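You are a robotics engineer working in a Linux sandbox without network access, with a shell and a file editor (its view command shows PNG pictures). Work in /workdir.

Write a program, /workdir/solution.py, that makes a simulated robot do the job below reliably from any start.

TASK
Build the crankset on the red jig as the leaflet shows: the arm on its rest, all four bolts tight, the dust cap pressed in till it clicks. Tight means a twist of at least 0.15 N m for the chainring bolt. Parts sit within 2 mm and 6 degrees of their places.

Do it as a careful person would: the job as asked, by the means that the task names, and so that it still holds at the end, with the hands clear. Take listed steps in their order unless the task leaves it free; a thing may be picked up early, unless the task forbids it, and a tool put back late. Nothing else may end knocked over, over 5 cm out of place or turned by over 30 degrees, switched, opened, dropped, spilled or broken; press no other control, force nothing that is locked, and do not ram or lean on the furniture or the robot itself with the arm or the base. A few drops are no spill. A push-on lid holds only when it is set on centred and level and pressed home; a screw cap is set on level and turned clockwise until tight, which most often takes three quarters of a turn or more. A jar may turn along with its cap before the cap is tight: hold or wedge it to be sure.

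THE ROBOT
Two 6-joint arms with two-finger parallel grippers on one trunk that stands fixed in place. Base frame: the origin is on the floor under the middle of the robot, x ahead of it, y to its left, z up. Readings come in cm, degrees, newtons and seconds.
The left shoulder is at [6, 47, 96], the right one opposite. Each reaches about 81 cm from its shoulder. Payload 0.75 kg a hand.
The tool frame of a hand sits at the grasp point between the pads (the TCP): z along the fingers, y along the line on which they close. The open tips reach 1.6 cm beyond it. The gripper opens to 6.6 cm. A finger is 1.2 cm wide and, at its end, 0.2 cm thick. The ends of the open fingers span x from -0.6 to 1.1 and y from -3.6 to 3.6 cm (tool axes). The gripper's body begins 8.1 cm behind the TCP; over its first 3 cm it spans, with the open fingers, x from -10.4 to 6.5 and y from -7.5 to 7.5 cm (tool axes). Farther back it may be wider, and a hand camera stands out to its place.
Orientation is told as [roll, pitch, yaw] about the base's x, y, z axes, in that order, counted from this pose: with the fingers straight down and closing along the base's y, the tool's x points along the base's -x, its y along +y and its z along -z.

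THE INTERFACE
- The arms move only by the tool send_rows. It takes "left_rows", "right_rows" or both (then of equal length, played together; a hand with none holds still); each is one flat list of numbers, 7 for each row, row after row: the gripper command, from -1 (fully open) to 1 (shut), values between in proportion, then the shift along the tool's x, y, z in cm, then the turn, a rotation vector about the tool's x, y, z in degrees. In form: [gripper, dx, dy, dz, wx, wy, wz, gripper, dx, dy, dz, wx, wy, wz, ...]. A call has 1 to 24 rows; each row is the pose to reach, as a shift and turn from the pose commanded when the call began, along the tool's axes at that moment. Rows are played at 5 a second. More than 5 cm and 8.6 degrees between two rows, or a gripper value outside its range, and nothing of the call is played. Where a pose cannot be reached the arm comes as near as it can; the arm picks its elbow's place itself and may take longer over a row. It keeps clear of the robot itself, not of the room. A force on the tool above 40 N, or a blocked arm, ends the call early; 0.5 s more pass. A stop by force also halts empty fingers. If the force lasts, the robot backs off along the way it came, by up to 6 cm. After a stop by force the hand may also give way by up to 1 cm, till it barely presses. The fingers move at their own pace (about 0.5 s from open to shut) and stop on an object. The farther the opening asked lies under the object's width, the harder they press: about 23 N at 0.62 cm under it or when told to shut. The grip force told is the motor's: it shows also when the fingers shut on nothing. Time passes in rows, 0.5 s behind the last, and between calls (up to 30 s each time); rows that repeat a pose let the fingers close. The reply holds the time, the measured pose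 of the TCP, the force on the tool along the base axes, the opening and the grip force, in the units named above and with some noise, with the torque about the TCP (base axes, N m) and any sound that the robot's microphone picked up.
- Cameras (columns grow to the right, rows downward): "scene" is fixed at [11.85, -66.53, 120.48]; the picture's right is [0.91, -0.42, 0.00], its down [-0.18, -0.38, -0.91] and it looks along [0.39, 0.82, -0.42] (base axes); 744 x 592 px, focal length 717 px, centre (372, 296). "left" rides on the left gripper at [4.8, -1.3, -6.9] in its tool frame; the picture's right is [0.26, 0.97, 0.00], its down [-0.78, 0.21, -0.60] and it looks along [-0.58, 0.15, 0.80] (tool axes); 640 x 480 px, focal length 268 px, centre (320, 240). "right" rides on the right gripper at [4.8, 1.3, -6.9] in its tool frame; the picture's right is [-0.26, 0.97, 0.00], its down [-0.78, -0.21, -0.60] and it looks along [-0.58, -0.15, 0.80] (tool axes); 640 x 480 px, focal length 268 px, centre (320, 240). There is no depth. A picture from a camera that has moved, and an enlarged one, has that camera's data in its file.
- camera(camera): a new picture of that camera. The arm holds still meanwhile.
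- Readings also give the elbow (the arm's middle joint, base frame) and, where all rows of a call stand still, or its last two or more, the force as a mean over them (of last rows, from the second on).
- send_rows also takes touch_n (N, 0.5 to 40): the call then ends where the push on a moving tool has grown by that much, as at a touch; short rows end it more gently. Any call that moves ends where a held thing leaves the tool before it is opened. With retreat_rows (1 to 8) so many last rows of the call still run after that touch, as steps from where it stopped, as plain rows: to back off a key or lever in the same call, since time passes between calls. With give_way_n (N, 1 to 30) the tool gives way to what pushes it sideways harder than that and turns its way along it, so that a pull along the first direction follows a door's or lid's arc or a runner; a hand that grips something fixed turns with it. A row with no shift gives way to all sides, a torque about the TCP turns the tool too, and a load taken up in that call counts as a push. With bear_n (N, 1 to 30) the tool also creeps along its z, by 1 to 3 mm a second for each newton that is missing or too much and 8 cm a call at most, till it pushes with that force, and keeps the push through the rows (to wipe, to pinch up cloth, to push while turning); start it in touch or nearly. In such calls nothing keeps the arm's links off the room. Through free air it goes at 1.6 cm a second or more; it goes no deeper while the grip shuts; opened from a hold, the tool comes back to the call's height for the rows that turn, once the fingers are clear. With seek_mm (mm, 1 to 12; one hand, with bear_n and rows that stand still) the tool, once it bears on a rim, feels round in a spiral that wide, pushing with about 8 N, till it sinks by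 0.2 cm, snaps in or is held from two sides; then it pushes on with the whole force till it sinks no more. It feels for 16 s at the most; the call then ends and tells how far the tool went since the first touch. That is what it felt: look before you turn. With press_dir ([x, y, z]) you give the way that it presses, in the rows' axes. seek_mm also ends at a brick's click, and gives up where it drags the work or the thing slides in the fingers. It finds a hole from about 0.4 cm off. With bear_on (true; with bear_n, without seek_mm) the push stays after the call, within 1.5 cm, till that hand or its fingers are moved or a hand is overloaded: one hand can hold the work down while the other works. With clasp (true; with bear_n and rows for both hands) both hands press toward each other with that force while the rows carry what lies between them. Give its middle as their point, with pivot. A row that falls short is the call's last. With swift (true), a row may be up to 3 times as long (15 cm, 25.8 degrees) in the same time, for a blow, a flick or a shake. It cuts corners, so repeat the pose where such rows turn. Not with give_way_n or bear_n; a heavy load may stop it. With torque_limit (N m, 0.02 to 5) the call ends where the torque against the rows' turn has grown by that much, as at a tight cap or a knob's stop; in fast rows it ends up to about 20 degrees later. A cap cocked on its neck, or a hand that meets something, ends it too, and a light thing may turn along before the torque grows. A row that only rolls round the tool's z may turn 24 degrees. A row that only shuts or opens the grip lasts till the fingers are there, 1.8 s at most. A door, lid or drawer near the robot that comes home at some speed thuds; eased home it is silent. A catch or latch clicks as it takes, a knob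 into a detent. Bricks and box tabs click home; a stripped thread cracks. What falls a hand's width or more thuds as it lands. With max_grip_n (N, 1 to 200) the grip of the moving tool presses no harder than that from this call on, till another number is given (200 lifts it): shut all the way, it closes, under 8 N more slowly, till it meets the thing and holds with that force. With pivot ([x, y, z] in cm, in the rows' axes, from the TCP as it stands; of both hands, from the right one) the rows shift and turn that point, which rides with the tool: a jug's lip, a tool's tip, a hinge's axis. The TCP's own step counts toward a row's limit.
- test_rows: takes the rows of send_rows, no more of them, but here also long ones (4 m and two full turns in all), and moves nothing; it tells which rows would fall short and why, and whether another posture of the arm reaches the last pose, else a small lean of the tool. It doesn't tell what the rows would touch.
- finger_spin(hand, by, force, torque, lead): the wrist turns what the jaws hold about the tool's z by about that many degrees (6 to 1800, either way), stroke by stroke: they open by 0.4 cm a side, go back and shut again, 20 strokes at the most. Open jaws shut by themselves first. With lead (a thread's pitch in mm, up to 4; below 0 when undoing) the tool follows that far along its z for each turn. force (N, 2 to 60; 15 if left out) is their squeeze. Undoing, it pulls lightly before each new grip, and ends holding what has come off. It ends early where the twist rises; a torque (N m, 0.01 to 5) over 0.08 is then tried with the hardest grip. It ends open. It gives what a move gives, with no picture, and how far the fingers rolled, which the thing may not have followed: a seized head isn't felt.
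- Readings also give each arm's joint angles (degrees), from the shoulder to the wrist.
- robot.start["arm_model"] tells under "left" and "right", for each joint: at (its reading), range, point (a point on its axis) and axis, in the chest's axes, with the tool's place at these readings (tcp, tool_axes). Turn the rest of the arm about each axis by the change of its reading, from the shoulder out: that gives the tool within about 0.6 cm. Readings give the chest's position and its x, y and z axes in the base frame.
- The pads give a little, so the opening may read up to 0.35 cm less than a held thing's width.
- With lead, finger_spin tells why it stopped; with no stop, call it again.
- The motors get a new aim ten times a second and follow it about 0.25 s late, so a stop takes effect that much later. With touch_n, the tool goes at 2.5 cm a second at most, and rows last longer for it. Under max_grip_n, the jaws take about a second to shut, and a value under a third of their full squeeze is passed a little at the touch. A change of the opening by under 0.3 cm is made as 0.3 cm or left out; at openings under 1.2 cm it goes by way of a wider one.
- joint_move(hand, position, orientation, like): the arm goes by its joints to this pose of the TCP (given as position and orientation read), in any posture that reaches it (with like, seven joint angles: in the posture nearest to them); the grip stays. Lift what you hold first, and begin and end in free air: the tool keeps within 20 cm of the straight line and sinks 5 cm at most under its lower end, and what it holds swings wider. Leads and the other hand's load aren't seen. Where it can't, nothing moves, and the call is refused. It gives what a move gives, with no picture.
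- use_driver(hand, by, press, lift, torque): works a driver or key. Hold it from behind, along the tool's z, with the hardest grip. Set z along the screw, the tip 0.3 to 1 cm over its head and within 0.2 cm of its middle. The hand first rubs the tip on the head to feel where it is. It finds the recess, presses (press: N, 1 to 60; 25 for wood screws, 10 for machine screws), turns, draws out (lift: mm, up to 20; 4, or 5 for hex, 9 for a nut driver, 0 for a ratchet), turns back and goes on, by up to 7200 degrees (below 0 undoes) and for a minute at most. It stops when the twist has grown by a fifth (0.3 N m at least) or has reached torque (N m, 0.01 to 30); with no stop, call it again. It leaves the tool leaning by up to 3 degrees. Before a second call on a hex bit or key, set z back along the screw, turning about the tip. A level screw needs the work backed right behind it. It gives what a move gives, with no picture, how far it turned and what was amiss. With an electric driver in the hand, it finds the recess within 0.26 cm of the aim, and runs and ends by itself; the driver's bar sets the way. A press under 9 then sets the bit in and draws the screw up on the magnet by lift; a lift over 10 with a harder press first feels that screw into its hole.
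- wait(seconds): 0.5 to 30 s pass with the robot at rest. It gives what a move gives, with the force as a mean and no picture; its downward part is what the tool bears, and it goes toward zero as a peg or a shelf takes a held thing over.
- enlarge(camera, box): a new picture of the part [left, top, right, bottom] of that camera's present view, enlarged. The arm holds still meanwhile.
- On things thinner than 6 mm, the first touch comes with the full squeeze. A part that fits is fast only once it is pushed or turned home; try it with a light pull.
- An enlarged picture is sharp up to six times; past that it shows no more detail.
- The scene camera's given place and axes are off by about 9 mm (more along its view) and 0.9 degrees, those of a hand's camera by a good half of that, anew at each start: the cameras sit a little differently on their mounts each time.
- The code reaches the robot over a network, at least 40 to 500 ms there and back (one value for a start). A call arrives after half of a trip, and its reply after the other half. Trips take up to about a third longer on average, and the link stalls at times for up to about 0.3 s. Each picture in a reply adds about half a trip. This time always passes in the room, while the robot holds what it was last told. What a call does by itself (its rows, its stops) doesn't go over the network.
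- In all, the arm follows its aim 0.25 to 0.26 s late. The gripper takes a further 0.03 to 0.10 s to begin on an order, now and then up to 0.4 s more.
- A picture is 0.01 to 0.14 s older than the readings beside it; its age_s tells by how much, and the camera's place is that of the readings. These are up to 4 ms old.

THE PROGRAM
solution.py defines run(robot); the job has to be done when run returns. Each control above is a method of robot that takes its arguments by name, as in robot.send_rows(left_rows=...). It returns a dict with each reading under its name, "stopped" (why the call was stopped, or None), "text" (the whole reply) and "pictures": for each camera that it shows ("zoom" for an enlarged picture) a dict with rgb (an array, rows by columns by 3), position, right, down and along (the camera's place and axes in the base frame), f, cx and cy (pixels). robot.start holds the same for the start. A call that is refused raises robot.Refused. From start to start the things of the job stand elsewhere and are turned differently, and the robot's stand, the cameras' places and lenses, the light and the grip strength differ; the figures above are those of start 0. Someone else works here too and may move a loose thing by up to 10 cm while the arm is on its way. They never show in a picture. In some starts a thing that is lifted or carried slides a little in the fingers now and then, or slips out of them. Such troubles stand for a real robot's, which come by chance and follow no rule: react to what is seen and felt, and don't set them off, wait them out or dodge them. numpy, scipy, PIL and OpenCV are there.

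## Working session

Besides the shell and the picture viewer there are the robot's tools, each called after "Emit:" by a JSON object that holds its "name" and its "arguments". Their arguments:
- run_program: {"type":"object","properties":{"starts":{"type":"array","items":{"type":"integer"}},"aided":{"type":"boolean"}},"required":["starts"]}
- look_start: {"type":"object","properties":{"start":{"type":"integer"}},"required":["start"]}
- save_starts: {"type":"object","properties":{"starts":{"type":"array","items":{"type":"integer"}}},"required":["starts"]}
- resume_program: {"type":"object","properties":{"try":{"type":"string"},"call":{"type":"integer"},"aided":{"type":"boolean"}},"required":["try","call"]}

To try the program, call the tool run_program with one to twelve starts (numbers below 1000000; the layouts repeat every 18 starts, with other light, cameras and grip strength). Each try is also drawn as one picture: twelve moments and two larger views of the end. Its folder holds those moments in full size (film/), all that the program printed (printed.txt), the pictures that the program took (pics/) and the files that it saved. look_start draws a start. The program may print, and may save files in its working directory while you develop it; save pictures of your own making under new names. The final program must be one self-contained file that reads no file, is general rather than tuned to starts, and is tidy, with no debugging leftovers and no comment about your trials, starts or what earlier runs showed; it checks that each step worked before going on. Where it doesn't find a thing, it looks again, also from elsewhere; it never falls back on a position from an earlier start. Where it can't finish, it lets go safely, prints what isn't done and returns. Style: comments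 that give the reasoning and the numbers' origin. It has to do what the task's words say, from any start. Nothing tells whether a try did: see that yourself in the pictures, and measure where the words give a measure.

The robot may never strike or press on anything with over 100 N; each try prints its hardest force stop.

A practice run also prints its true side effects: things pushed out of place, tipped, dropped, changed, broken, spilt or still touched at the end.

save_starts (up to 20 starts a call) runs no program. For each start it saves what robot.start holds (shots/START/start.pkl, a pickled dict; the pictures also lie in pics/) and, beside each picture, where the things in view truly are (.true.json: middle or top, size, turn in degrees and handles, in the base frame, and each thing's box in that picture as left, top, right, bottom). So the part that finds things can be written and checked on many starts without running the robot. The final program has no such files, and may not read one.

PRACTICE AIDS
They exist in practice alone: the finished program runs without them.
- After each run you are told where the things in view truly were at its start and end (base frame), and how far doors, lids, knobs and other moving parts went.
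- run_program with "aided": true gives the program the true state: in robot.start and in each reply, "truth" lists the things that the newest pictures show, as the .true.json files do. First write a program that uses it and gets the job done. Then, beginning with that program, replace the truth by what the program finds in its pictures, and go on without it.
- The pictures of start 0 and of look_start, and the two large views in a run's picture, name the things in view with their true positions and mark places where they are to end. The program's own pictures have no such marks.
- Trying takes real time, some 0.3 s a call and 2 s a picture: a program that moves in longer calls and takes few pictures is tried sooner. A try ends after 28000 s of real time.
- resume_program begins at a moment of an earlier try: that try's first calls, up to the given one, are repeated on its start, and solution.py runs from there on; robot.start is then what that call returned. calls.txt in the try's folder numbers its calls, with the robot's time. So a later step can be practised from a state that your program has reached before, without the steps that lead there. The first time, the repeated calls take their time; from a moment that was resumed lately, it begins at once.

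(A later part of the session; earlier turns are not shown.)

```bash
cd /workdir; cat src/a_geom.py src/b_kin.py src/c_vision.py
```

```text
import cv2
import numpy as np
from scipy.optimize import least_squares
from scipy.spatial.transform import Rotation

cv2.setNumThreads(1)

# ---------------------------------------------------------------------------------------------
# Geometry.  Lengths are in cm, angles in degrees, poses are 4 x 4 matrices.
# ---------------------------------------------------------------------------------------------

inv = np.linalg.inv
norm = np.linalg.norm
UP = np.array([0.0, 0.0, 1.0])
FINGERS_DOWN = np.diag([-1.0, 1.0, -1.0, 1.0])  # the tool at roll = pitch = yaw = 0


def shift(x=0.0, y=0.0, z=0.0):
    m = np.eye(4)
    m[:3, 3] = x, y, z
    return m


def turn(axis, angle):
    """Rotation about the x (0), y (1) or z (2) axis."""
    c, s = np.cos(np.radians(angle)), np.sin(np.radians(angle))
    i, j = (axis + 1) % 3, (axis + 2) % 3
    m = np.eye(4)
    m[i, i], m[i, j], m[j, i], m[j, j] = c, -s, s, c
    return m


def flat(x, y, z, yaw=0.0):
    """Pose of a thing that lies level."""
    return shift(x, y, z) @ turn(2, yaw)


def from_steps(v):
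    """Pose(s) from [shift, rotation vector]."""
    v = np.asarray(v, float)
    m = np.tile(np.eye(4), v.shape[:-1] + (1, 1))
    m[..., :3, :3] = Rotation.from_rotvec(v[..., 3:], degrees=True).as_matrix()
    m[..., :3, 3] = v[..., :3]
    return m


def to_steps(m):
    return np.r_[m[:3, 3], Rotation.from_matrix(m[:3, :3]).as_rotvec(degrees=True)]


def apply(m, points):
    return np.asarray(points, float) @ m[:3, :3].T + m[:3, 3]


def place_of(m):
    return m[:3, 3].copy()


def yaw_of(m):
    return np.degrees(np.arctan2(m[1, 0], m[0, 0]))


def tilt_of(m):
    return np.degrees(np.arccos(np.clip(m[2, 2], -1, 1)))


def wrap(angle, period=360.0):
    return (angle + period / 2) % period - period / 2


def polar(radius, angle, z=0.0):
    a = np.radians(angle)
    return np.stack(np.broadcast_arrays(radius * np.cos(a), radius * np.sin(a), z), -1)


def ball(centre, radius):
    return np.asarray(centre) + radius * np.vstack([np.eye(3), -np.eye(3)])


def frame(x_axis, y_axis, z_axis, origin):
    """The nearest proper pose to three rounded axes."""
    u, _, v = np.linalg.svd(np.array([x_axis, y_axis, z_axis], float).T)
    m = shift(*origin)
    m[:3, :3] = u @ v
    return m


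def tool_axes(heading, lean):
    """Fingers down, but leaning about their closing line so that they point toward `heading`."""
    return turn(2, heading) @ turn(1, -lean) @ FINGERS_DOWN


# ---------------------------------------------------------------------------------------------
# Kinematics.  Link lengths are those of robot.start["arm_model"].
# ---------------------------------------------------------------------------------------------

LINKS = ((2, (0, 0, 0)), (1, (6, 0, 30)), (1, (20, 0, 0)),
         (0, (10, 0, 0)), (1, (10.5, 0, 0)), (0, (9.47, 0, 0)))
UPPER_ARM, FOREARM, HAND = np.hypot(6, 30), 30.0, 19.97
KINK = np.arctan2(6, 30)
FLANGE_TO_TOOL = turn(1, 90)


def forward(shoulder, q):
    """Tool pose for waist, shoulder, elbow, forearm roll, wrist pitch and wrist roll."""
    m = shift(*shoulder)
    for (axis, link), angle in zip(LINKS, q - np.array([0, 0, 90, 0, 0, 0])):
        m = m @ turn(axis, angle) @ shift(*link)
    return m @ FLANGE_TO_TOOL


def wrist_of(tool):
    return tool[..., :3, 3] - HAND * tool[..., :3, 2]


def backward(shoulder, tool):
    """The joint angles for a tool pose (or for each of many), elbow up."""
    x, y, z = np.moveaxis(wrist_of(tool) - shoulder, -1, 0)
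    waist = np.arctan2(y, x)
    bend = np.arccos(np.clip((x * x + y * y + z * z - UPPER_ARM ** 2 - FOREARM ** 2)
                             / (2 * UPPER_ARM * FOREARM), -1, 1))
    lift = (np.arctan2(np.hypot(x, y), z)
            - np.arctan2(FOREARM * np.sin(bend), UPPER_ARM + FOREARM * np.cos(bend)))
    forearm = Rotation.from_euler("ZY", np.c_[waist.ravel(), np.ravel(lift + bend) - np.pi / 2])
    r = (forearm.inv().as_matrix().reshape(tool.shape[:-2] + (3, 3))
         @ (tool @ FLANGE_TO_TOOL.T)[..., :3, :3])
    s = np.where(r[..., 2, 0] > 0, -1, 1)  # the wrist bends down or up, as rolls the forearm less
    return np.degrees(np.stack([waist, lift - KINK, bend + KINK,
                                np.arctan2(s * r[..., 1, 0], -s * r[..., 2, 0]),
                                s * np.arccos(np.clip(r[..., 0, 0], -1, 1)),
                                np.arctan2(s * r[..., 0, 1], s * r[..., 0, 2])], -1))


class Model:
    """One arm's geometry: what its joint readings mean, and where its camera sits."""

    def __init__(self, side):
        self.side = side
        self.shoulder = np.array([6.0, 47.0 if side == "left" else -47.0, 96.0])
        self.mount = nominal_mount(side)
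        self.gains = np.ones(3, np.float32)
        self.width = 6.6
        self.set_offsets(np.zeros(6))

    def set_offsets(self, offsets):
        """The joints' zeros turn the hand by degrees, yet its tips are read right within mm."""
        q = np.array([0, 10, 80, 0, 90, 0.0])
        self.offsets = offsets
        self.base = self.shoulder + (forward(self.shoulder, q)
                                     - forward(self.shoulder, q + offsets))[:3, 3]

    def set_level(self, rise):
        """Make both arms agree on the table's height."""
        self.base = self.base + rise * UP

    def true_pose(self, q):
        return forward(self.base, q + self.offsets)

    def joints_for(self, tool):
        return backward(self.base, tool) - self.offsets


def nominal_mount(side):
    """Hand camera in the tool frame, as the pictures' data give it."""
    s = 1 if side == "right" else -1
    return frame((-0.256 * s, 0.967, 0), (-0.776, -0.205 * s, -0.597),
                 (-0.577, -0.153 * s, 0.802), (4.785, 1.265 * s, -6.93))


def read_pose(reply, side):
    m = shift(*reply[side + "_position"])
    m[:3, :3] = Rotation.from_euler("xyz", reply[side + "_orientation"], degrees=True).as_matrix()
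    return m @ FINGERS_DOWN


def camera_pose(picture):
    return frame(picture["right"], picture["down"], picture["along"], picture["position"])


# ---------------------------------------------------------------------------------------------
# Seeing.  The metal parts mirror their surroundings, so they are found by their edges: a shape
# is a list of edge points with their directions, which is matched and then fitted to a picture.
# ---------------------------------------------------------------------------------------------


def arc(centre, radius, count, start=0.0, end=360.0):
    a = start + (np.arange(count) + 0.5) * (end - start) / count
    return np.c_[np.asarray(centre) + polar(radius, a), polar(np.sign(end - start), a + 90)]


def segment(a, b, count, margin=0.1):
    a, b = np.asarray(a, float), np.asarray(b, float)
    t = np.linspace(margin, 1 - margin, count)[:, None] if count != 1 else np.array([[0.5]])
    return np.c_[a + t * (b - a), np.tile((b - a) / norm(b - a), (count, 1))]


def shading(lines):
    """Lines along which shades run, without an edge at a known place; short directions mark them."""
    return np.vstack(lines) * (1, 1, 1, 0.5, 0.5, 0.5)


def moved(m, edges):
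    return np.c_[apply(m, edges[:, :3]), edges[:, 3:] @ m[:3, :3].T]


def prism(corners, bottom, top, eye, count, margin=0.1):
    """Top edges of an upright prism (corners counter-clockwise), and the foot where it shows."""
    edges = []
    for a, b in zip(corners, np.roll(corners, -1, 0)):
        edges.append(segment((*a[:2], top), (*b[:2], top), count, margin))
        if (eye[0] - a[0]) * (b[1] - a[1]) - (eye[1] - a[1]) * (b[0] - a[0]) > 0:
            edges.append(segment((*a[:2], bottom), (*b[:2], bottom), count, margin))
    return np.vstack(edges)


def plate(outline, bottom, top, eye):
    """Silhouette of a flat plate (material left of its outline): the foot where a wall shows."""
    shows = ((eye - outline[:, :3]) * np.cross(outline[:, 3:], UP)).sum(1) > 0
    edges = outline.copy()
    edges[:, 2] = np.where(shows, bottom, top)
    return edges


def facing(eye, radius, z, count, half=75):
    """The arc of a circle about the z axis that lies toward `eye`."""
    toward = np.degrees(np.arctan2(eye[1], eye[0]))
    return arc((0, 0, z), radius, count, toward - half, toward + half)


def wall(eye, radius, bottom, top, sides, foot):
    """The two side lines of a cylinder about the z axis, and the near arc of its foot."""
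    far = np.hypot(eye[0], eye[1])
    if far < 1.3 * radius:
        return np.zeros((0, 6))
    toward, half = np.degrees(np.arctan2(eye[1], eye[0])), np.degrees(np.arccos(radius / far))
    return np.vstack([segment(polar(radius, a, bottom), polar(radius, a, top), sides, 0.15)
                      for a in (toward - half, toward + half)]
                     + [facing(eye, radius, bottom, foot, half)])


def unhidden(edges, eye, drums):
    """Leave out the points that lie behind upright cylinders (x, y, radius, bottom, top)."""
    p, keep = edges[:, :3], np.ones(len(edges), bool)
    d = eye - p
    a = (d[:, :2] ** 2).sum(1) + 1e-9
    dz = np.where(np.abs(d[:, 2]) < 1e-9, 1e-9, d[:, 2])
    for x, y, radius, bottom, top in drums:
        o = p[:, :2] - (x, y)
        b = (o * d[:, :2]).sum(1)
        room = b * b - a * ((o * o).sum(1) - (radius - 0.01) ** 2)
        root = np.sqrt(np.maximum(room, 0))
        t0, t1 = (bottom + 0.01 - p[:, 2]) / dz, (top - 0.01 - p[:, 2]) / dz
        enter = np.maximum.reduce([(-b - root) / a, np.minimum(t0, t1), 0 * a])
        keep &= (room <= 0) | (enter >= np.minimum((-b + root) / a, np.maximum(t0, t1)))
    return edges[keep]


def behind(points, eye, body, margin=0.0):
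    """Which points a convex body hides.  A body: outward normals, and a point on each face."""
    normals, anchors = (np.array(part, float) for part in body)
    room = (normals * anchors).sum(1) + margin - points @ normals.T
    rate = (eye - points) @ normals.T
    t = room / np.where(np.abs(rate) < 1e-9, 1e-9, rate)
    return np.where(rate < 0, t, 0).max(-1).clip(0) < np.where(rate >= 0, t, 1).min(-1)


def finger_bodies(width):
    return [([(0, 0, 1), (0, -s, -0.097), (0, s, 0.45), (1, 0, 0.215), (-1, 0, 0.352)],
             [(0, 0, 1.6), (0, s * width / 2, 1.6), (0, s * (width / 2 + 0.25), 1.6),
              (0.8, 0, 1.6), (-0.15, 0, 1.6)]) for s in (1, -1)]


def sample(image, at, border=cv2.BORDER_REPLICATE):
    at = at.astype(np.float32)
    if at.ndim == 2:
        return sample(image, at[:, None], border)[:, 0] if len(at) else image[:0, 0]
    return np.concatenate([cv2.remap(image, at[i:i + 30000, :, 0], at[i:i + 30000, :, 1],
                                     cv2.INTER_LINEAR, borderMode=border)
                           for i in range(0, len(at), 30000)])


class View:
    """A hand camera's picture, with the arm's joint angles when it was taken."""

    def __init__(self, arm, picture):
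        self.arm, self.width = arm, arm.width
        self.rgb = np.asarray(picture["rgb"])
        self.f = picture["f"]
        self.centre = np.array([picture["cx"], picture["cy"]]) - 0.5
        self.size = np.array(self.rgb.shape[1::-1])
        self.q = backward(arm.shoulder, camera_pose(picture) @ inv(nominal_mount(arm.side)))
        # The square root evens out edges in light and in shade.
        self.image = cv2.GaussianBlur(np.sqrt(self.rgb.astype(np.float32) / 255), (0, 0), 0.8)
        self.flows = {}

    @property
    def tool(self):
        return self.arm.true_pose(self.q)

    @property
    def camera(self):
        return self.tool @ self.arm.mount

    def project(self, in_camera):
        return self.centre + self.f * in_camera[..., :2] / np.maximum(in_camera[..., 2:], 0.3)

    def pixels(self, points):
        p = np.asarray(points, float)
        return self.project(apply(inv(self.camera), p.reshape(-1, 3))).reshape(p.shape[:-1] + (2,))

    def on_level(self, pixels, z):
        """Where the rays through these pixels meet the level z."""
        c, p = self.camera, (np.asarray(pixels, float) - self.centre) / self.f
        rays = np.concatenate([p, np.ones(p.shape[:-1] + (1,))], -1) @ c[:3, :3].T
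        return c[:3, 3] + rays * ((z - c[2, 3]) / np.minimum(rays[..., 2:], -1e-3))

    def shows(self, points, margin=0.04):
        """Which of these points lie in the picture and not behind a finger."""
        u = self.pixels(points)
        seen = np.all((u > 3) & (u < self.size - 4), -1)
        for body in finger_bodies(self.width):
            seen &= ~behind(apply(inv(self.tool), points), self.arm.mount[:3, 3], body, margin)
        return seen

    def trace(self, m, edges):
        """Pixels and picture normals of edge points whose frame is m in the camera's."""
        u = self.project(apply(m, edges[:, :3]))
        d = self.project(apply(m, edges[:, :3] + 0.01 * edges[:, 3:])) - u
        d /= norm(d, axis=1)[:, None] + 1e-12
        return u, np.c_[d[:, 1], -d[:, 0]]

    def edges_of(self, shape, pose):
        edges = shape(apply(inv(pose), self.camera[:3, 3]))
        return edges[self.shows(apply(pose, edges[:, :3]))]

    def scale(self, point):
        """Pixels to the cm at that point."""
        return self.f / max(apply(inv(self.camera), point)[2], 1.0)

    def flow(self, blur):
        """Edge direction at each pixel (as a doubled angle), the same for weak and strong edges."""
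        if blur not in self.flows:
            if 0 not in self.flows:
                gx, gy = (cv2.Sobel(self.image, -1, *k, scale=1 / 8) for k in ((1, 0), (0, 1)))
                xx, xy, yy = (gx * gx).sum(2), (gx * gy).sum(2), (gy * gy).sum(2)
                grain = 6 * np.median((xx + yy)[::4, ::4]) + 4e-5
                self.flows[0] = np.dstack([xx - yy, 2 * xy]) / (xx + yy + grain)[..., None]
            if blur:
                self.flows[blur] = cv2.GaussianBlur(self.flows[0], (0, 0), blur)
        return self.flows[blur]

    def nearest_edges(self, u, n, reach, image=None):
        """The strongest step within `reach` pixels along each normal; near ones count more."""
        s = np.arange(-np.ceil(reach) - 1.5, np.ceil(reach) + 1.51, 0.5)
        v = sample(self.image if image is None else image, u[:, None] + n[:, None] * s[:, None])
        g = (v[:, 4:] - v[:, :-4]) / 2
        g = norm(g, axis=2) if g.ndim == 3 else np.maximum(g, 0)
        s, rows = s[2:-2], np.arange(len(u))
        peaks = (g[:, 1:-1] >= g[:, :-2]) & (g[:, 1:-1] >= g[:, 2:])
        k = np.argmax(peaks * np.sqrt(g[:, 1:-1]) * np.exp(-0.5 * (s[1:-1] / reach) ** 2), 1) + 1
        a, b, c = g[rows, k - 1], g[rows, k], g[rows, k + 1]
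        off = s[k] + 0.5 * np.clip(0.5 * (a - c) / np.minimum(a - 2 * b + c, -1e-9), -1, 1)
        found = u + n * off[:, None]
        along = (sample(self.flow(0), found) * doubled(n)).sum(1)
        return found, peaks[rows, k - 1] & (along > 0.35)


def doubled(n):
    return np.stack([n[..., 0] ** 2 - n[..., 1] ** 2, 2 * n[..., 0] * n[..., 1]], -1)


def likeness(view, edges, poses, blur):
    """For each of many poses, how well the picture's edges run along the shape's (-1 to 1)."""
    m = (inv(view.camera) @ poses).astype(np.float32)
    e = edges.astype(np.float32)
    p = e[:, :3] @ m[:, :3, :3].transpose(0, 2, 1) + m[:, None, :3, 3]
    t = e[:, 3:] @ m[:, :3, :3].transpose(0, 2, 1)
    d = t[..., :2] * p[..., 2:] - p[..., :2] * t[..., 2:]
    d /= np.sqrt(d[..., :1] ** 2 + d[..., 1:] ** 2) + 1e-9
    seen = sample(view.flow(blur), view.project(p), cv2.BORDER_CONSTANT)
    return -(seen * doubled(d)).sum((1, 2)) / max(len(edges), 1)


def climb(score, spread, count=500, rounds=6):
    """Cross-entropy search: draw around the best guesses so far.  score(guesses, 0..1)."""
    rng, spread = np.random.default_rng(0), np.asarray(spread, float)
    guesses = rng.normal(size=(3 * count, len(spread))) * spread
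    guesses[0] = 0
    for i in range(rounds):
        best = guesses[np.argsort(-score(guesses, i / rounds))[:30]]
        scatter = 0.4 * np.cov(best.T) + np.diag(spread ** 2) * 1e-4 + 1e-12 * np.eye(len(spread))
        noise = rng.normal(size=(count, len(spread))) @ np.linalg.cholesky(scatter).T
        guesses = np.vstack([best, best[rng.integers(30, size=count)] + noise])
    return guesses[np.argmax(score(guesses, 0.999))]


class Fit:
    """A shape's pose, the share of its edge points that were found, and those points."""

    def __init__(self, pose, share, seen, sights):
        self.pose, self.share, self.seen, self.sights = pose, share, seen, sights


def fit(views, shape, pose, spread, reaches=(4, 3, 2, 2), prior=None, image=None):
    """Draw a shape onto the nearest edges.  spread: how far it may leave `prior`, in its axes."""
    prior, weight = pose if prior is None else prior, 1 / np.asarray(spread, float) ** 2
    for reach in reaches:
        sights, total, shaded = [], 0, 0
        for view in views:
            edges = view.edges_of(shape, pose)
            total += len(edges)
            if len(edges):
                u, n = view.trace(inv(view.camera) @ pose, edges)
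                found, ok = view.nearest_edges(u, n, reach, image)
                soft = norm(edges[:, 3:], axis=1) < 0.7
                if soft.any():
                    shaded += ((sample(view.flow(2), u) * doubled(n)).sum(1)[soft] > 0.4).sum()
                sights.append((view, edges[ok & ~soft, :3], found[ok & ~soft], n[ok & ~soft]))
        for _ in range(4):
            h, g, near = np.diag(weight), weight * to_steps(inv(prior) @ pose), shaded
            for view, points, found, n in sights:
                m = inv(view.camera) @ pose
                p = apply(m, points)
                miss = ((view.project(p) - found) * n).sum(1)
                pull = (view.f / p[:, 2:]
                        * np.c_[n, -(n * p[:, :2]).sum(1) / p[:, 2]]) @ m[:3, :3]
                j = np.c_[pull, np.radians(np.cross(points, pull))]
                # Neighbouring points err alike, so all of them count as some 30 free ones.
                sigma = max(0.5, reach / 4)
                w = min(1, 30 / max(len(miss), 1)) / (sigma ** 2 + miss ** 2)
                h, g = h + j.T @ (w[:, None] * j), g + j.T @ (w * miss)
                near += (np.abs(miss) < max(0.8, 0.012 * view.scale(pose[:3, 3]))).sum()
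            pose = pose @ from_steps(-np.linalg.solve(h, g))
    return Fit(pose, near / max(total, 1), total, sights)


def find(view, shape, guess, spread, prior_spread=None, count=500):
    """Search about a guess, then fit.  The shape is searched in all axes with a spread."""
    spread = np.asarray(spread, float)
    edges = view.edges_of(shape, guess)
    if len(edges) < 8:
        return Fit(guess, 0.0, len(edges), [])
    edges = edges[::max(1, len(edges) // 110)]
    coarse = 4 if view.scale(guess[:3, 3]) * spread[:2].max() > 12 else 2

    def score(steps, stage):
        blur = (coarse, 2, 1)[int(3 * stage)]
        return (likeness(view, edges, guess @ from_steps(steps), blur)
                - 0.002 * ((steps / spread) ** 2).sum(1))

    pose = guess @ from_steps(climb(score, spread, count))
    return fit([view], shape, pose, spread if prior_spread is None else prior_spread,
               (3, 2, 2), guess)


def scan(view, shape, guess, radius, yaws=(0,), keep=3):
    """The likeliest level poses within `radius` of a guess, best first."""
    step = 2.5 / view.scale(guess[:3, 3])
    line = np.arange(-radius, radius + step, step)
    grid = np.stack(np.meshgrid(line, line), -1).reshape(-1, 2)
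    moves = from_steps(np.c_[grid, np.zeros((len(grid), 4))])
    scores = []
    for yaw in yaws:
        pose = guess @ turn(2, yaw)
        edges = shape(apply(inv(pose), view.camera[:3, 3]))
        scores.append(likeness(view, edges[::max(1, len(edges) // 60)], moves @ pose, 2))
    scores, poses = np.array(scores), []
    for _ in range(keep):
        k, i = np.unravel_index(np.argmax(scores), scores.shape)
        poses.append(moves[i] @ guess @ turn(2, yaws[k]))
        alike = np.abs(wrap(np.array(yaws) - yaws[k])) < 45
        scores[np.ix_(alike, norm(grid - grid[i], axis=1) < max(0.3, 3 * step))] = -1
    return poses
```

```bash
cd /workdir; cat src/d_shapes.py src/e_calib.py src/f_room.py
```

```text
# ---------------------------------------------------------------------------------------------
# The things of the job, with their measured sizes.  A shape gives the edges seen from `eye`.
# ---------------------------------------------------------------------------------------------

TABLE = 74.0
HOLE_ANGLES = (45.0, 135.0, 225.0, 315.0)
HOLES = polar(5.2, np.array(HOLE_ANGLES))  # a 104 mm bolt circle

# Jig: origin on the table amid the four posts, x toward the rest.
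PLATE = np.array([(-6.18, -6.18), (18.98, -6.18), (18.98, 6.18), (-6.18, 6.18)])
PLATE_TOP, POST_TOP, POST_RADIUS = 1.16, 4.2, 1.205
POCKET_FLATS = 1.44
REST_X, REST_TOP = 14.5, 6.3
JIG_DRUMS = ([(x, y, POST_RADIUS, PLATE_TOP, POST_TOP) for x, y, _ in HOLES]
             + [(REST_X, 0, POST_RADIUS, PLATE_TOP, REST_TOP)])

# Crank board: origin on the table under its middle, x along the crank's arm, y away from us.
BOARD = np.array([(-16.0, -10.0), (16.0, -10.0), (16.0, 10.0), (-16.0, 10.0)])
BOARD_TOP = 1.7


def hexagon(flats, first_corner=0.0):
    return polar(flats / np.sqrt(3), first_corner + 60 * np.arange(6))


def finger_edges(width):
    """The three sharp outlines of each finger: its end, its back and its outer front."""
    edges = []
    for s in (1, -1):
        def point(x, out, z):
            return x, s * (width / 2 + out), z
        for a, b, count in ((point(0.78, 0, 1.6), point(-0.15, 0, 1.6), 8),
                            (point(-0.15, 0, 1.6), point(-2.3, 0.594, -4.5), 20),
                            (point(1.68, 1.97, -2.5), point(0.816, 0.244, 1.6), 20)):
            edges.append(segment(*((b, a) if s > 0 else (a, b)), count, 0.8 / count))
    return np.vstack(edges)


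def jig_shape(eye):
    edges = [prism(PLATE, 0.2, PLATE_TOP, eye, 22, 0.04), arc((REST_X, 0, REST_TOP), POST_RADIUS, 20)]
    for hole in HOLES:
        edges.append(arc(hole + POST_TOP * UP, POST_RADIUS, 30))
    return unhidden(np.vstack(edges), eye, JIG_DRUMS)


def board_shape(eye):
    return prism(BOARD, 0.25, BOARD_TOP, eye, 36, 0.03)


def about(shape, m):
    """The same shape, told in a frame that lies at m in its own."""
    return lambda eye: moved(inv(m), shape(apply(m, eye)))


NUT_FLATS, FLANGE, NUT_HEIGHT, BARREL = 1.4, 0.3, 1.68, 0.492
SPACER_RADIUS, SPACER_HEIGHT = 0.79, 0.355
BOLT_LENGTH, SHANK_LENGTH, HEAD_RADIUS, SHANK_RADIUS = 1.9, 1.1, 0.65, 0.39
CAP_RADIUS, CAP_HEIGHT, PLUG_LENGTH = 1.4, 1.3, 0.6
KEY_FLATS, HANDLE_HEIGHT = 0.6, 10.9
HANDLE_BODY = (np.vstack([np.eye(3), -np.eye(3)]), ball(HANDLE_HEIGHT * UP, np.array([4, 0.9, 0.9])))
RING_THICKNESS, SPIDER_THICKNESS, HUB_TOP = 0.3, 0.5, 2.7

# Heights over the table at which the parts sit on the jig.
NUT_SEAT = POST_TOP - FLANGE
NUT_TOP = NUT_SEAT + NUT_HEIGHT
SPACER_SEAT = POST_TOP + RING_THICKNESS
LARGE_RING_SEAT = SPACER_SEAT + 0.4
CRANK_SEAT = LARGE_RING_SEAT + RING_THICKNESS
SPIDER_TOP = CRANK_SEAT + SPIDER_THICKNESS
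BOLT_SEAT = SPIDER_TOP - SHANK_LENGTH


def post_shape(eye):
    return np.vstack([arc((0, 0, 0), POST_RADIUS, 48),
                      prism(hexagon(POCKET_FLATS, 30), 0, 0, np.zeros(3), 6, 0.15)])


def barrel_shape(eye, bottom=FLANGE, foot=10):
    """What shows of a sleeve nut above the level `bottom`."""
    return np.vstack([wall(eye, BARREL, bottom, NUT_HEIGHT - 0.15, 7, foot),
                      arc((0, 0, NUT_HEIGHT), 0.437, 28), arc((0, 0, NUT_HEIGHT), 0.372, 24)])


def nut_shape(eye):
    return unhidden(np.vstack([prism(hexagon(NUT_FLATS), 0, FLANGE, eye, 6, 0.15), barrel_shape(eye)]),
                    eye, [(0, 0, BARREL - 0.01, FLANGE, NUT_HEIGHT - 0.12)])


def sheen(eye, radius, bottom, top, count):
    """A lying cylinder mirrors the table at its sides, which hides them, and the room on top."""
    toward = np.degrees(np.arctan2(eye[1], eye[0]))
    return shading([segment(polar(radius, toward + a, bottom), polar(radius, toward + a, top), count)
                    for a in (-40, -20, 0, 20, 40)])


def nut_side_shape(eye):
    far, near = (0, FLANGE) if eye[2] > 0 else (FLANGE, 0)
    corners = hexagon(NUT_FLATS)
    edges = [prism(corners, far, near, eye, 6, 0.15), arc((0, 0, 0), 0.372, 12),
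             sheen(eye, BARREL, FLANGE, NUT_HEIGHT, 9), arc((0, 0, NUT_HEIGHT - 0.06), 0.485, 24)]
    edges += [segment(c, c + FLANGE * UP, 4, 0.2) for c in corners]
    return unhidden(np.vstack(edges), eye, [(0, 0, BARREL - 0.01, FLANGE, NUT_HEIGHT - 0.06),
                                            (0, 0, NUT_FLATS / 2, 0, FLANGE)])


def spacer_shape(eye):
    return np.vstack([arc((0, 0, SPACER_HEIGHT), SPACER_RADIUS, 48),
                      wall(eye, SPACER_RADIUS, 0, SPACER_HEIGHT, 0, 18),
                      arc((0, 0, SPACER_HEIGHT), 0.565, 30)])


def head_shape(eye):
    """A bolt's head: its rounded rim shows as the flat's edge in front, as an outline behind."""
    return np.vstack([facing(-eye, 0.639, 1.86, 24, 85), facing(eye, 0.591, BOLT_LENGTH, 20, 80),
                      wall(eye, HEAD_RADIUS, SHANK_LENGTH, 1.8, 6, 18),
                      arc((0, 0, BOLT_LENGTH), 0.373, 24)])


def recess_shape(eye):
    """The hexagonal recess in a bolt's head, a corner toward x."""
    corners, mouth, floor = hexagon(KEY_FLATS), BOLT_LENGTH - 0.065, BOLT_LENGTH - 0.42
    deep = np.vstack([prism(corners, floor, floor, np.zeros(3), 6, 0.15)]
                     + [segment(c + floor * UP, c + mouth * UP, 6, 0.15) for c in corners])
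    through = deep[:, :3] + (eye - deep[:, :3]) * (mouth - deep[:, 2:3]) / (eye[2] - deep[:, 2:3])
    shows = (through @ polar(1, np.arange(30, 360, 60)).T).max(1) < KEY_FLATS / 2 - 0.01
    return np.vstack([prism(corners, mouth, mouth, np.zeros(3), 6, 0.15), deep[shows]])


def bolt_shape(eye):
    shank = wall(eye, SHANK_RADIUS, 0.13, SHANK_LENGTH, 6, 10)
    return np.vstack([head_shape(eye), unhidden(shank, eye, [(0, 0, HEAD_RADIUS, SHANK_LENGTH, 1.8)])])


def bolt_side_shape(eye):
    threads = shading([facing(eye, SHANK_RADIUS, z, 5, 45) for z in np.linspace(0.3, 1.0, 7)])
    edges = [threads, sheen(eye, HEAD_RADIUS, SHANK_LENGTH, BOLT_LENGTH - 0.1, 6),
             arc((0, 0, 0), 0.24, 12), arc((0, 0, SHANK_LENGTH), HEAD_RADIUS, 30),
             arc((0, 0, BOLT_LENGTH), 0.6, 30)]
    return unhidden(np.vstack(edges), eye, [(0, 0, SHANK_RADIUS - 0.01, 0, SHANK_LENGTH),
                                            (0, 0, HEAD_RADIUS - 0.01, SHANK_LENGTH, BOLT_LENGTH)])


def cap_shape(eye):
    return np.vstack([arc((0, 0, CAP_HEIGHT - 0.15), CAP_RADIUS, 48),
                      wall(eye, CAP_RADIUS, PLUG_LENGTH, CAP_HEIGHT - 0.15, 0, 18),
                      arc((0, 0, CAP_HEIGHT), CAP_RADIUS - 0.15, 40)])


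def key_shape(eye):
    """The hex key: origin at its tip, x along the handle and toward a corner of the shaft."""
    corners = hexagon(KEY_FLATS)
    shows = polar(1, np.arange(30, 360, 60)) @ eye > KEY_FLATS / 2
    shaft = [segment(corners[i], corners[(i + 1) % 6], 5, 0.2) for i in np.flatnonzero(shows)]
    for corner in corners[shows != np.roll(shows, 1)]:
        shaft += [segment(corner, corner + 2 * UP, 14), segment(corner + 2 * UP, corner + 8.6 * UP, 14)]
    shaft = np.vstack(shaft + [wall(eye, 0.68, 8.7, 10, 4, 0)])
    bar = shift(z=HANDLE_HEIGHT) @ turn(1, 90)
    edges = [shaft[~behind(shaft[:, :3], eye, HANDLE_BODY)],
             moved(bar, wall(apply(inv(bar), eye), 0.93, -4.3, 4.3, 14, 0))]
    for end in (-1, 1):  # the outline of a box's end whose edges are rounded by 0.65
        ray = np.array([3.35 * end, 0, HANDLE_HEIGHT]) - eye
        across = np.cross(ray, (end, 0, 0))
        axes = np.array([v / norm(v) for v in (np.cross(across, ray), across)])
        normals = polar(1, np.linspace(-55, 55, 9))[:, :2] @ axes
        points = eye + ray + 0.65 * normals + np.clip(3 * normals, -1, 1) * (0, 0.25, 0.25)
        edges.append(np.c_[points, np.cross(normals, ray / norm(ray))])
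    return np.vstack(edges)


def lobe_shape(eye):
    """The end of one of the spider's arms, in a sleeve nut's frame with x outward."""
    lobe = moved(shift(-5.2, 0, SPIDER_TOP - NUT_SEAT), LOBE_OUTLINE)
    return np.vstack([plate(lobe, lobe[0, 2] - SPIDER_THICKNESS, lobe[0, 2], eye),
                      arc((0, 0, lobe[0, 2]), 0.53, 24), arc((0, 0, NUT_HEIGHT), 0.372, 24)])


def hub_shape(eye):
    """What a cap held over the hub leaves to be seen."""
    return np.vstack([facing(eye, 1.87, HUB_TOP, 40, 100), facing(eye, 1.145, HUB_TOP, 30, 60)])


def stack_shape(level):
    """The jig with its four nuts, of which all above `level` shows."""
    def shape(eye):
        nuts = [moved(shift(*seat), barrel_shape(eye - seat, level - NUT_SEAT, 0))
                for seat in HOLES + NUT_SEAT * UP]
        return np.vstack(nuts + [jig_shape(eye)[::2]] * (level == POST_TOP))
    return shape


def ring_shape(teeth, inner, pitch, tip):
    """A chainring: origin in the middle of its underside, holes at 45 degrees to the axes."""
    outline = []
    for hole, a in zip(HOLES, HOLE_ANGLES):
        outline += [arc(hole, 0.545, 14, 360, 0), arc(hole, 0.93, 10, a + 105, a + 255),
                    arc((0, 0, 0), inner, 14, a + 76, a + 14)]
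    for a in np.arange(teeth) * 360 / teeth:
        outline += [arc(polar(pitch, a), 0.408, 3, a + 255, a + 105),
                    arc((0, 0, 0), tip, 1, a, a + 360 / teeth)]
    outline = np.vstack(outline)
    return lambda eye: plate(outline, 0, RING_THICKNESS, eye)


LOBE_OUTLINE = np.vstack([segment((2.75, -1.34, 0), (5.33, -1.01, 0), 8),
                          arc((5.2, 0, 0), 1.016, 12, -80, 80),
                          segment((5.33, 1.01, 0), (2.75, 1.34, 0), 8)])
SPIDER_OUTLINE = np.vstack([moved(turn(2, a), LOBE_OUTLINE) for a in HOLE_ANGLES])
SPIDER_HOLES = np.vstack([arc(hole + SPIDER_THICKNESS * UP, 0.53, 16) for hole in HOLES])
ARM_OUTLINE = np.vstack([segment((2, -1.79, 0), (17, -1.14, 0), 26, 0.02),
                         arc((17, 0, 0), 1.14, 10, -85, 85),
                         segment((17, 1.14, 0), (2, 1.79, 0), 26, 0.02)])
ARM_BODY = ([(0, 0, 1), (0, 0, -1), (-1, 0, 0), (1, 0, 0), (0.04, 1, 0), (0.04, -1, 0)],
            [(0, 0, 2.6), (0, 0, 1.1), (0, 0, 0), (18, 0, 0), (0, 1.9, 0), (0, -1.9, 0)])


def crank_shape(eye):
    """The crank: origin amid the spider's underside, x along the arm."""
    spider = np.vstack([plate(SPIDER_OUTLINE, 0.02, SPIDER_THICKNESS, eye), SPIDER_HOLES])
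    spider = unhidden(spider[~behind(spider[:, :3], eye, ARM_BODY, 0.1)], eye,
                      [(0, 0, 2.0, 0.6, HUB_TOP)])
    return np.vstack([spider, plate(ARM_OUTLINE, 1.23, 2.57, eye), arc((17, 0, 2.57), 0.77, 12),
                      arc((0, 0, HUB_TOP), 1.87, 24), arc((0, 0, HUB_TOP), 1.145, 24)])


# ---------------------------------------------------------------------------------------------
# How each kind of part is taken.  Grasps are tabled by heading (in the part's frame) and lean.
# ---------------------------------------------------------------------------------------------

HEADING_STEP = 10
HEADINGS = np.arange(0, 360, HEADING_STEP)
LEANS = np.arange(0, 56, 5)


def grasp_at(point, heading, lean):
    """The fingers astride `point`, their lowest corners level with it.

    A finger's end runs from x = -0.15 to 0.8.  Leaning, the part goes toward the lower corner.
    """
    sine = np.sin(np.radians(lean))
    drop = (0.475 - 0.4 * abs(sine)) * abs(sine)
    return shift(*(point + drop * UP)) @ tool_axes(heading, lean) @ shift(-0.32 - 0.4 * sine, 0, -1.6)


class Kind:
    """width: between the pads.  period: the turn that leaves it the same.  blocks: its bulk.
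    grip(heading): where the fingers' ends go and which way the hand leans (1 or -1), or None."""

    def __init__(self, name, shape, width, period, blocks, grip):
        self.name, self.shape, self.width, self.period = name, shape, width, period
        self.blocks = np.array(blocks, float)
        self.round = period == HEADING_STEP
        x, _, _, half, _, radius, _, top = self.blocks[0]
        self.middle, self.size = np.array([x, 0, top / 2]), np.hypot(half + radius, top / 2)
        self.small = self.size < 3
        self.depth_tolerance = 0.07 if top < 1 else 0.14
        self.upright, self.forms = self, [self]
        self.grasps = np.tile(np.eye(4), (len(HEADINGS), len(LEANS), 1, 1))
        self.taken = np.array([grip(heading) is not None for heading in HEADINGS])
        for i in np.flatnonzero(self.taken):
            point, way = grip(HEADINGS[i])
            self.grasps[i] = [grasp_at(np.array(point), HEADINGS[i], way * lean) for lean in LEANS]

    def may_lie(self, shape, tilt, height, grip, slant):
        """Add the form in which it lies on its side, its foot toward x and `height` up.

        The hand comes from the top end's side, `grip` from the foot, camera down or camera up.
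        Let go with less than `slant`, the part rocks onto its foot.
        """
        lie = shift(self.middle[2], 0, height) @ turn(1, -tilt) @ turn(2, 30)
        point = (self.middle[2] - grip, 0, 0.12)
        form = Kind(self.name, about(shape, inv(lie)), self.width, 360,
                    [(0, 0, 0, 0.25, 0, 0.75, 0, 1.4)], {0: (point, 1), 180: (point, -1)}.get)
        form.upright, form.slants = self, np.linspace(0, slant, 4)
        form.stood = np.array([shift(z=0.012 * s) @ turn(1, -s) @ turn(2, 30) @ inv(lie)
                               for s in form.slants])
        self.forms.append(form)


def pillar(x, y, radius, bottom, top):
    """A block is (x, y, yaw, half length, half width, corner radius, bottom, top)."""
    return x, y, 0, 0, 0, radius, bottom, top


def rim_grip(radius):
    """A ring is pinched across its rim, midway between two lobes."""
    return lambda h: (polar(radius, h + 90, -0.15), 1) if h % 90 == 0 else None


NUT = Kind("sleeve nut", nut_shape, 2 * BARREL, 60, [pillar(0, 0, 0.8, 0, NUT_HEIGHT)],
           lambda h: ((0, 0, 0.55), 1))
SPACER = Kind("spacer", spacer_shape, 2 * SPACER_RADIUS, HEADING_STEP,
              [pillar(0, 0, SPACER_RADIUS, 0, SPACER_HEIGHT + 0.2)], lambda h: ((0, 0, 0.0), 1))
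BOLT = Kind("bolt", bolt_shape, 2 * HEAD_RADIUS, HEADING_STEP,
            [pillar(0, 0, HEAD_RADIUS, 0, BOLT_LENGTH)], lambda h: ((0, 0, 1.3), 1))
CAP = Kind("dust cap", cap_shape, 2 * CAP_RADIUS, HEADING_STEP,
           [pillar(0, 0, CAP_RADIUS, 0, CAP_HEIGHT)], lambda h: ((0, 0, 0.68), 1))
SMALL_RING = Kind("small chainring", ring_shape(32, 5.5, 6.45, 6.74), 0.95, 90,
                  [pillar(0, 0, 6.74, 0, RING_THICKNESS)], rim_grip(6.05))
LARGE_RING = Kind("large chainring", ring_shape(40, 6.8, 8.06, 8.35), 1.26, 90,
                  [pillar(0, 0, 8.35, 0, RING_THICKNESS)], rim_grip(7.5))
CRANK = Kind("crank", crank_shape, 3.4, 360,
             [(8.5, 0, 0, 8.5, 0, 1.7, 0, HUB_TOP), (0, 0, 45, 5.2, 0, 1.1, 0, SPIDER_THICKNESS),
              (0, 0, 135, 5.2, 0, 1.1, 0, SPIDER_THICKNESS)],
             lambda h: ((4.5, 0, 1.15), 1) if h % 180 == 0 else None)
KEY = Kind("hex key", key_shape, 1.8, 180,
           [(0, 0, 0, 3.1, 0, 0.9, 10, 11.8), pillar(0, 0, 0.35, 0, 10)], lambda h: None)
NUT.may_lie(nut_side_shape, 99, 0.74, 1.1, 24)
BOLT.may_lie(bolt_side_shape, 90, 0.58, 1.6, 6)
# ---------------------------------------------------------------------------------------------
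# Calibration.  The hand lies some degrees from where it is read, and its camera sits loosely.
# The fingers' outlines give the camera's seat; a few views of a fixed slab give the joints' zeros.
# ---------------------------------------------------------------------------------------------

OFFSET_SPREAD = np.array([0.15, 0.15, 0.15, 3.0, 3.0, 3.0])
MOUNT_SPREAD = np.array([0.45, 0.45, 0.45, 0.35, 0.35, 0.35])
TABLE_GREEN = np.array([0.93, 1.0, 0.915])  # of the square-rooted picture, in white light


def tints(view):
    """Red against green and green against blue, free of brightness."""
    r, g, b = cv2.split(view.image * view.arm.gains)
    total = r + g + b + 0.15
    return (r - g) / total, (g - b) / total


def balance_colours(view):
    """Take the camera's colour cast out: the greenest sixth of a view from above is the table."""
    pixels = view.image[(finger_cover(view) == 0) & (view.image.max(2) > 0.35)][::7]
    green = pixels[:, 1] ** 2 / (pixels[:, 0] ** 1.6 * pixels[:, 2] ** 0.4 + 1e-3)
    table = np.median(pixels[green > np.percentile(green, 84)], 0)
    view.arm.gains = (TABLE_GREEN * table[1] / table).astype(np.float32)


def redness(view):
    warm, yellow = tints(view)
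    return np.clip(np.minimum(warm - 0.055, 0.45 * warm - yellow) * 40, -1, 1)


def woodness(view):
    warm, yellow = tints(view)
    return np.clip(np.minimum.reduce([warm - 0.005, yellow - 0.04, yellow - 0.6 * warm]) * 60, -1, 1)


def is_green(view):
    warm, yellow = tints(view)
    return ((warm < -0.008) & (yellow > 0.005)).astype(np.uint8)


def is_orange(view):
    warm, yellow = tints(view)
    return (warm > 0.075) & (yellow > 0.065)


def finger_cover(view):
    """1 where a finger (with a margin) hides the room."""
    cover = np.zeros(view.rgb.shape[:2], np.uint8)
    for s in (1, -1):
        corners = [(x, s * (view.width / 2 + out), z) for z, xs, outs in
                   ((1.7, (-0.25, 0.9), (-0.08, 0.35)), (-4.5, (-2.5, 2.3), (0.45, 3.4)))
                   for x in xs for out in outs]
        u = view.project(apply(inv(view.arm.mount), corners)).clip(-20000, 20000)
        cv2.fillConvexPoly(cover, cv2.convexHull(u.astype(np.int32)), 1)
    return cover


def seat_camera(view):
    """Set the camera's place on the hand from the black fingers' outlines; give their edge points."""
    light = view.image.max(2)
    dark = np.clip((np.percentile(light, 15) * 1.55 - light) * 15, -1, 1).astype(np.float32)
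    maps = [cv2.GaussianBlur(dark, (0, 0), blur) for blur in (10, 5, 2)]
    edges, nominal = finger_edges(view.width), inv(nominal_mount(view.arm.side))
    _, n = view.trace(nominal, edges)

    def score(steps, stage):
        m, k = nominal @ from_steps(steps), int(3 * stage)
        u = view.project(edges[:, :3] @ m[:, :3, :3].transpose(0, 2, 1) + m[:, None, :3, 3])
        gap = n * (10, 6, 3)[k]
        return (sample(maps[k], u - gap) - sample(maps[k], u + gap)).mean(1)

    steps = climb(score, (0.45, 0.45, 0.45, 0.2, 0.2, 0.2), 600, 7)
    for reach in (6, 4, 2, 2):
        u, n = view.trace(nominal @ from_steps(steps), edges)
        found, ok = view.nearest_edges(u, n, reach, light)

        def misses(s):
            u = view.project(apply(nominal @ from_steps(s), edges[ok, :3]))
            return np.r_[((u - found[ok]) * n[ok]).sum(1) / max(0.4, reach / 5), s / MOUNT_SPREAD]

        steps = least_squares(misses, steps, loss="cauchy").x
    view.arm.mount = inv(nominal @ from_steps(steps))
    return view, edges[ok, :3], found[ok], n[ok]


def slab_guess(view, colour, corners, top):
    """Rough pose of a slab from the largest patch of its colour; its long side runs along y."""
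    patch = ((colour(view) > 0) & (finger_cover(view) == 0)).astype(np.uint8)
    patch = cv2.morphologyEx(patch, cv2.MORPH_OPEN, np.ones((7, 7), np.uint8))
    count, labels, stats, _ = cv2.connectedComponentsWithStats(patch)
    best = None
    for i in np.flatnonzero(stats[1:, cv2.CC_STAT_AREA] > 500) + 1:
        points = view.on_level(np.argwhere(labels == i)[::5, ::-1], TABLE + top)
        points = points[norm(points - view.camera[:3, 3], axis=1) < 60]
        if len(points) > 100 and (best is None or len(points) > len(best)):
            best = points
    if best is None:
        return None
    middle = np.percentile(best, (2, 98), 0).mean(0)
    return flat(middle[0], middle[1], TABLE, -90) @ shift(-corners[:, 0].mean())


def find_slab(view, colour, shape, corners, top, guess, spread, sway):
    """Match a slab's colour along its rim, then fit its edges.  The camera may sway by `sway`."""
    inside = (colour(view) * (1 - finger_cover(view))).astype(np.float32)
    maps = [cv2.GaussianBlur(inside, (0, 0), blur) for blur in (7, 3, 1.5)]
    rim = prism(corners, top, top, corners.mean(0), 14, 0.03)
    outward = np.cross(rim[:, 3:], UP)
    wrist = shift(*wrist_of(view.tool))
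    spreads = np.array([spread, spread, 0.1 + 0.1 * sway, 1.5 * spread, sway, sway, sway])

    def poses(s):
        zero = np.zeros((len(s), 3))
        return (wrist @ from_steps(np.c_[zero, s[:, 4:]]) @ inv(wrist) @ guess
                @ from_steps(np.c_[s[:, :3], zero[:, :2], s[:, 3]]))

    def score(s, stage):
        k, m = int(3 * stage), inv(view.camera) @ poses(s)
        gap = outward * (1.2, 0.7, 0.4)[k]
        points = np.vstack([rim[:, :3] - gap, rim[:, :3] + gap, rim[:, :3] + gap - top * UP])
        u = view.project(points @ m[:, :3, :3].transpose(0, 2, 1) + m[:, None, :3, 3])
        v = sample(maps[k], u, cv2.BORDER_CONSTANT).reshape(len(s), 3, -1)
        return (v[:, 0] - np.minimum(v[:, 1], v[:, 2])).mean(1) - 0.004 * ((s / spreads) ** 2).sum(1)

    pose = poses(climb(score, spreads, 700, 9)[None])[0]
    loose = np.array([0.3, 0.3, 0.3, 0.8, 0.8, 0.8]) * min(1, 0.3 + sway)
    return find(view, shape, pose, loose, 4 * loose, 700)


def calibrate(arm, fingers, fits, pose):
    """Joint zeros, camera seat and the slab's level pose that explain all the edge points."""
    nominal = nominal_mount(arm.side)
    start = np.r_[arm.offsets, to_steps(inv(nominal) @ arm.mount), pose[:3, 3], yaw_of(pose)]

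    def misses(x, sigma):
        mount, slab = nominal @ from_steps(x[6:12]), flat(*x[12:])
        arm.set_offsets(x[:6])
        view, points, found, n = fingers
        out = [((view.project(apply(inv(mount), points)) - found) * n).sum(1) / 0.5]
        for view, points, found, n in (f.sights[0] for f in fits):
            m = inv(view.tool @ mount) @ slab
            out.append(((view.project(apply(m, points)) - found) * n).sum(1) / sigma)
        # The robust loss must not discount the priors, so each is given in many small shares.
        priors = np.r_[x[:6] / OFFSET_SPREAD, x[6:12] / MOUNT_SPREAD, (x[14] - TABLE) / 0.3]
        return np.concatenate(out + [np.tile(priors / 3, 40)])

    for sigma in (20, 3, 0.7):
        start = least_squares(misses, start, loss="cauchy", args=(sigma,), max_nfev=25).x
    arm.mount = nominal @ from_steps(start[6:12])
    left = misses(start, 1.0)[len(fingers[1]):]
    parts = np.split(left, np.cumsum([len(f.sights[0][1]) for f in fits]))[:-1]
    return flat(*start[12:]), [float(np.median(np.abs(p))) for p in parts]


# ---------------------------------------------------------------------------------------------
# Keeping clear.  The room is a list of upright blocks, the hand a list of balls.
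# ---------------------------------------------------------------------------------------------

TABLE_BLOCK = np.array([(50, 0, 0, 80, 120, 0, 0, TABLE)], float)
# Each group begins with its slab.  The leaflet stands behind the jig, leaning back.
JIG_BLOCKS = np.array([(6.4, 0, 0, 12.6, 6.2, 0, 0, PLATE_TOP), (0, 27, 0, 22, 8, 0, 0, 22)]
                      + [pillar(*d) for d in JIG_DRUMS])

# The ring board: origin midway between the rings, which lie on two rails.
RING_STAND, RING_SPACING = 2.9, 18.4
RING_BOARD_BLOCKS = np.array([(-0.7, 0, 0, 18.5, 10, 0, 0, BOARD_TOP), (-0.7, 0, 0, 17, 5.5, 0, 0, 2.55)])

# The places on the crank board.  The hex key stands in a holder, its handle across the board;
# it counts as a wall, since the hand comes down from above.
CRANK_STAND = shift(-10.45, 4.6, 2.5)
SPACER_PEGS = [shift(x, -3.6, 2.7) for x in (-2.1, 1.9, 5.9, 9.9)]
BOLT_CUPS = [shift(x, y, 2.0) for x in (-14.1, -10.1) for y in (-7.8, -3.6)]
KEY_STAND, HOLDER_DEPTH = flat(13.5, 5.5, BOARD_TOP, 90), 4.3
BOARD_BLOCKS = np.array([(0, 0, 0, 16, 10, 0, 0, BOARD_TOP), pillar(13.5, 5.5, 1.3, 0, 6.0),
                         (13.5, 5.5, 90, 3.2, 0, 1.1, 0, 13.6),
                         pillar(-10.45, 4.6, 1.6, 0, 2.5), pillar(4.0, 4.6, 1.2, 0, 3.7)]
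                        + [pillar(*p[:2, 3], 0.65, 0, 2.65) for p in SPACER_PEGS]
                        + [pillar(*p[:2, 3], 1.0, 0, 3.1) for p in BOLT_CUPS])

# Balls (x, y, z, radius) in the tool frame, with some margin except at the fingers' ends.
# A finger's y counts from its inner face.
FINGER_BALLS = np.array([(0.1, 0.15, 1.25, 0.3), (0.55, 0.15, 1.25, 0.3), (0.0, 0.4, 0.5, 0.5),
                         (0.65, 0.4, 0.5, 0.5), (0.2, 0.7, -0.6, 1.0), (0.0, 1.3, -2.3, 1.7),
                         (-0.3, 1.8, -4.5, 2.4)])
BODY_BALLS = np.array([(-0.8, y, -7.9, 2.9) for y in (-6.5, -3.3, 0, 3.3, 6.5)]
                      + [(5.3, y, -7.7, 2.0) for y in (-1.4, 1.4)]
                      + [(-8.3, 0, -10.3, 3.6), (-1, 0, -12, 3.8), (0, 0, -16, 3.8), (0, 0, -20, 4)])


def hand_balls(opening):
    finger = FINGER_BALLS + (0, opening / 2, 0, 0)
    return np.vstack([finger, finger * (1, -1, 1, 1), BODY_BALLS])


def placed(pose, blocks):
    """The blocks of a thing that stands at this pose."""
    middles = apply(pose, np.c_[blocks[:, :2], np.zeros(len(blocks))])
    return np.c_[middles[:, :2], blocks[:, 2] + yaw_of(pose), blocks[:, 3:6],
                 blocks[:, 6:] + middles[:, 2:]]


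def corners_of(block):
    """Points that span a block."""
    x, y, yaw, half_x, half_y, radius, bottom, top = block
    rim = polar(1, np.arange(22.5, 360, 45))
    rim = 1.08 * radius * rim + np.sign(rim) * (half_x, half_y, 0)
    return np.vstack([apply(flat(x, y, z, yaw), rim) for z in (bottom, top)])


def within(block, points):
    """Which points lie over or under a block."""
    at = from_steps(np.pad(np.reshape(points, (-1, 3))[:, :2], ((0, 0), (0, 4))))
    return clearance([(*block[:6], -1, 1)], np.zeros((1, 4)), at) < 0


def underside(blocks):
    """Points (as balls) on the lower rims of a thing's blocks."""
    points = [apply(flat(x, y, bottom, yaw), polar(radius, np.arange(0, 360, 45)) + (along, 0, 0))
              for x, y, yaw, half, _, radius, bottom, _ in blocks
              for along in np.linspace(-half, half, int(half) + 1)]
    return np.pad(np.vstack(points), ((0, 0), (0, 1)))


def clearance(blocks, balls, poses):
    """The least gap between the blocks and the balls, for each pose of the balls' frame."""
    poses = np.asarray(poses, np.float32)
    p = balls[:, :3].astype(np.float32) @ np.swapaxes(poses[..., :3, :3], -1, -2)
    p += poses[..., None, :3, 3]
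    least = np.full(p.shape[:-1], np.inf, np.float32)
    low, high = p.reshape(-1, 3).min(0), p.reshape(-1, 3).max(0)
    for x, y, yaw, half_x, half_y, radius, bottom, top in blocks:
        if norm(np.clip((x, y), low[:2], high[:2]) - (x, y)) > half_x + half_y + radius + 7:
            continue  # too far off to matter
        local = np.abs((p[..., :2] - (x, y)) @ turn(2, yaw)[:2, :2]) - (half_x, half_y)
        side = norm(local.clip(0), axis=-1) + local.max(-1).clip(None, 0) - radius
        height = np.maximum(p[..., 2] - top, bottom - p[..., 2])
        gap = np.hypot(side.clip(0), height.clip(0)) + np.maximum(side, height).clip(None, 0)
        least = np.minimum(least, gap)
    return (least - balls[:, 3]).min(-1)
```

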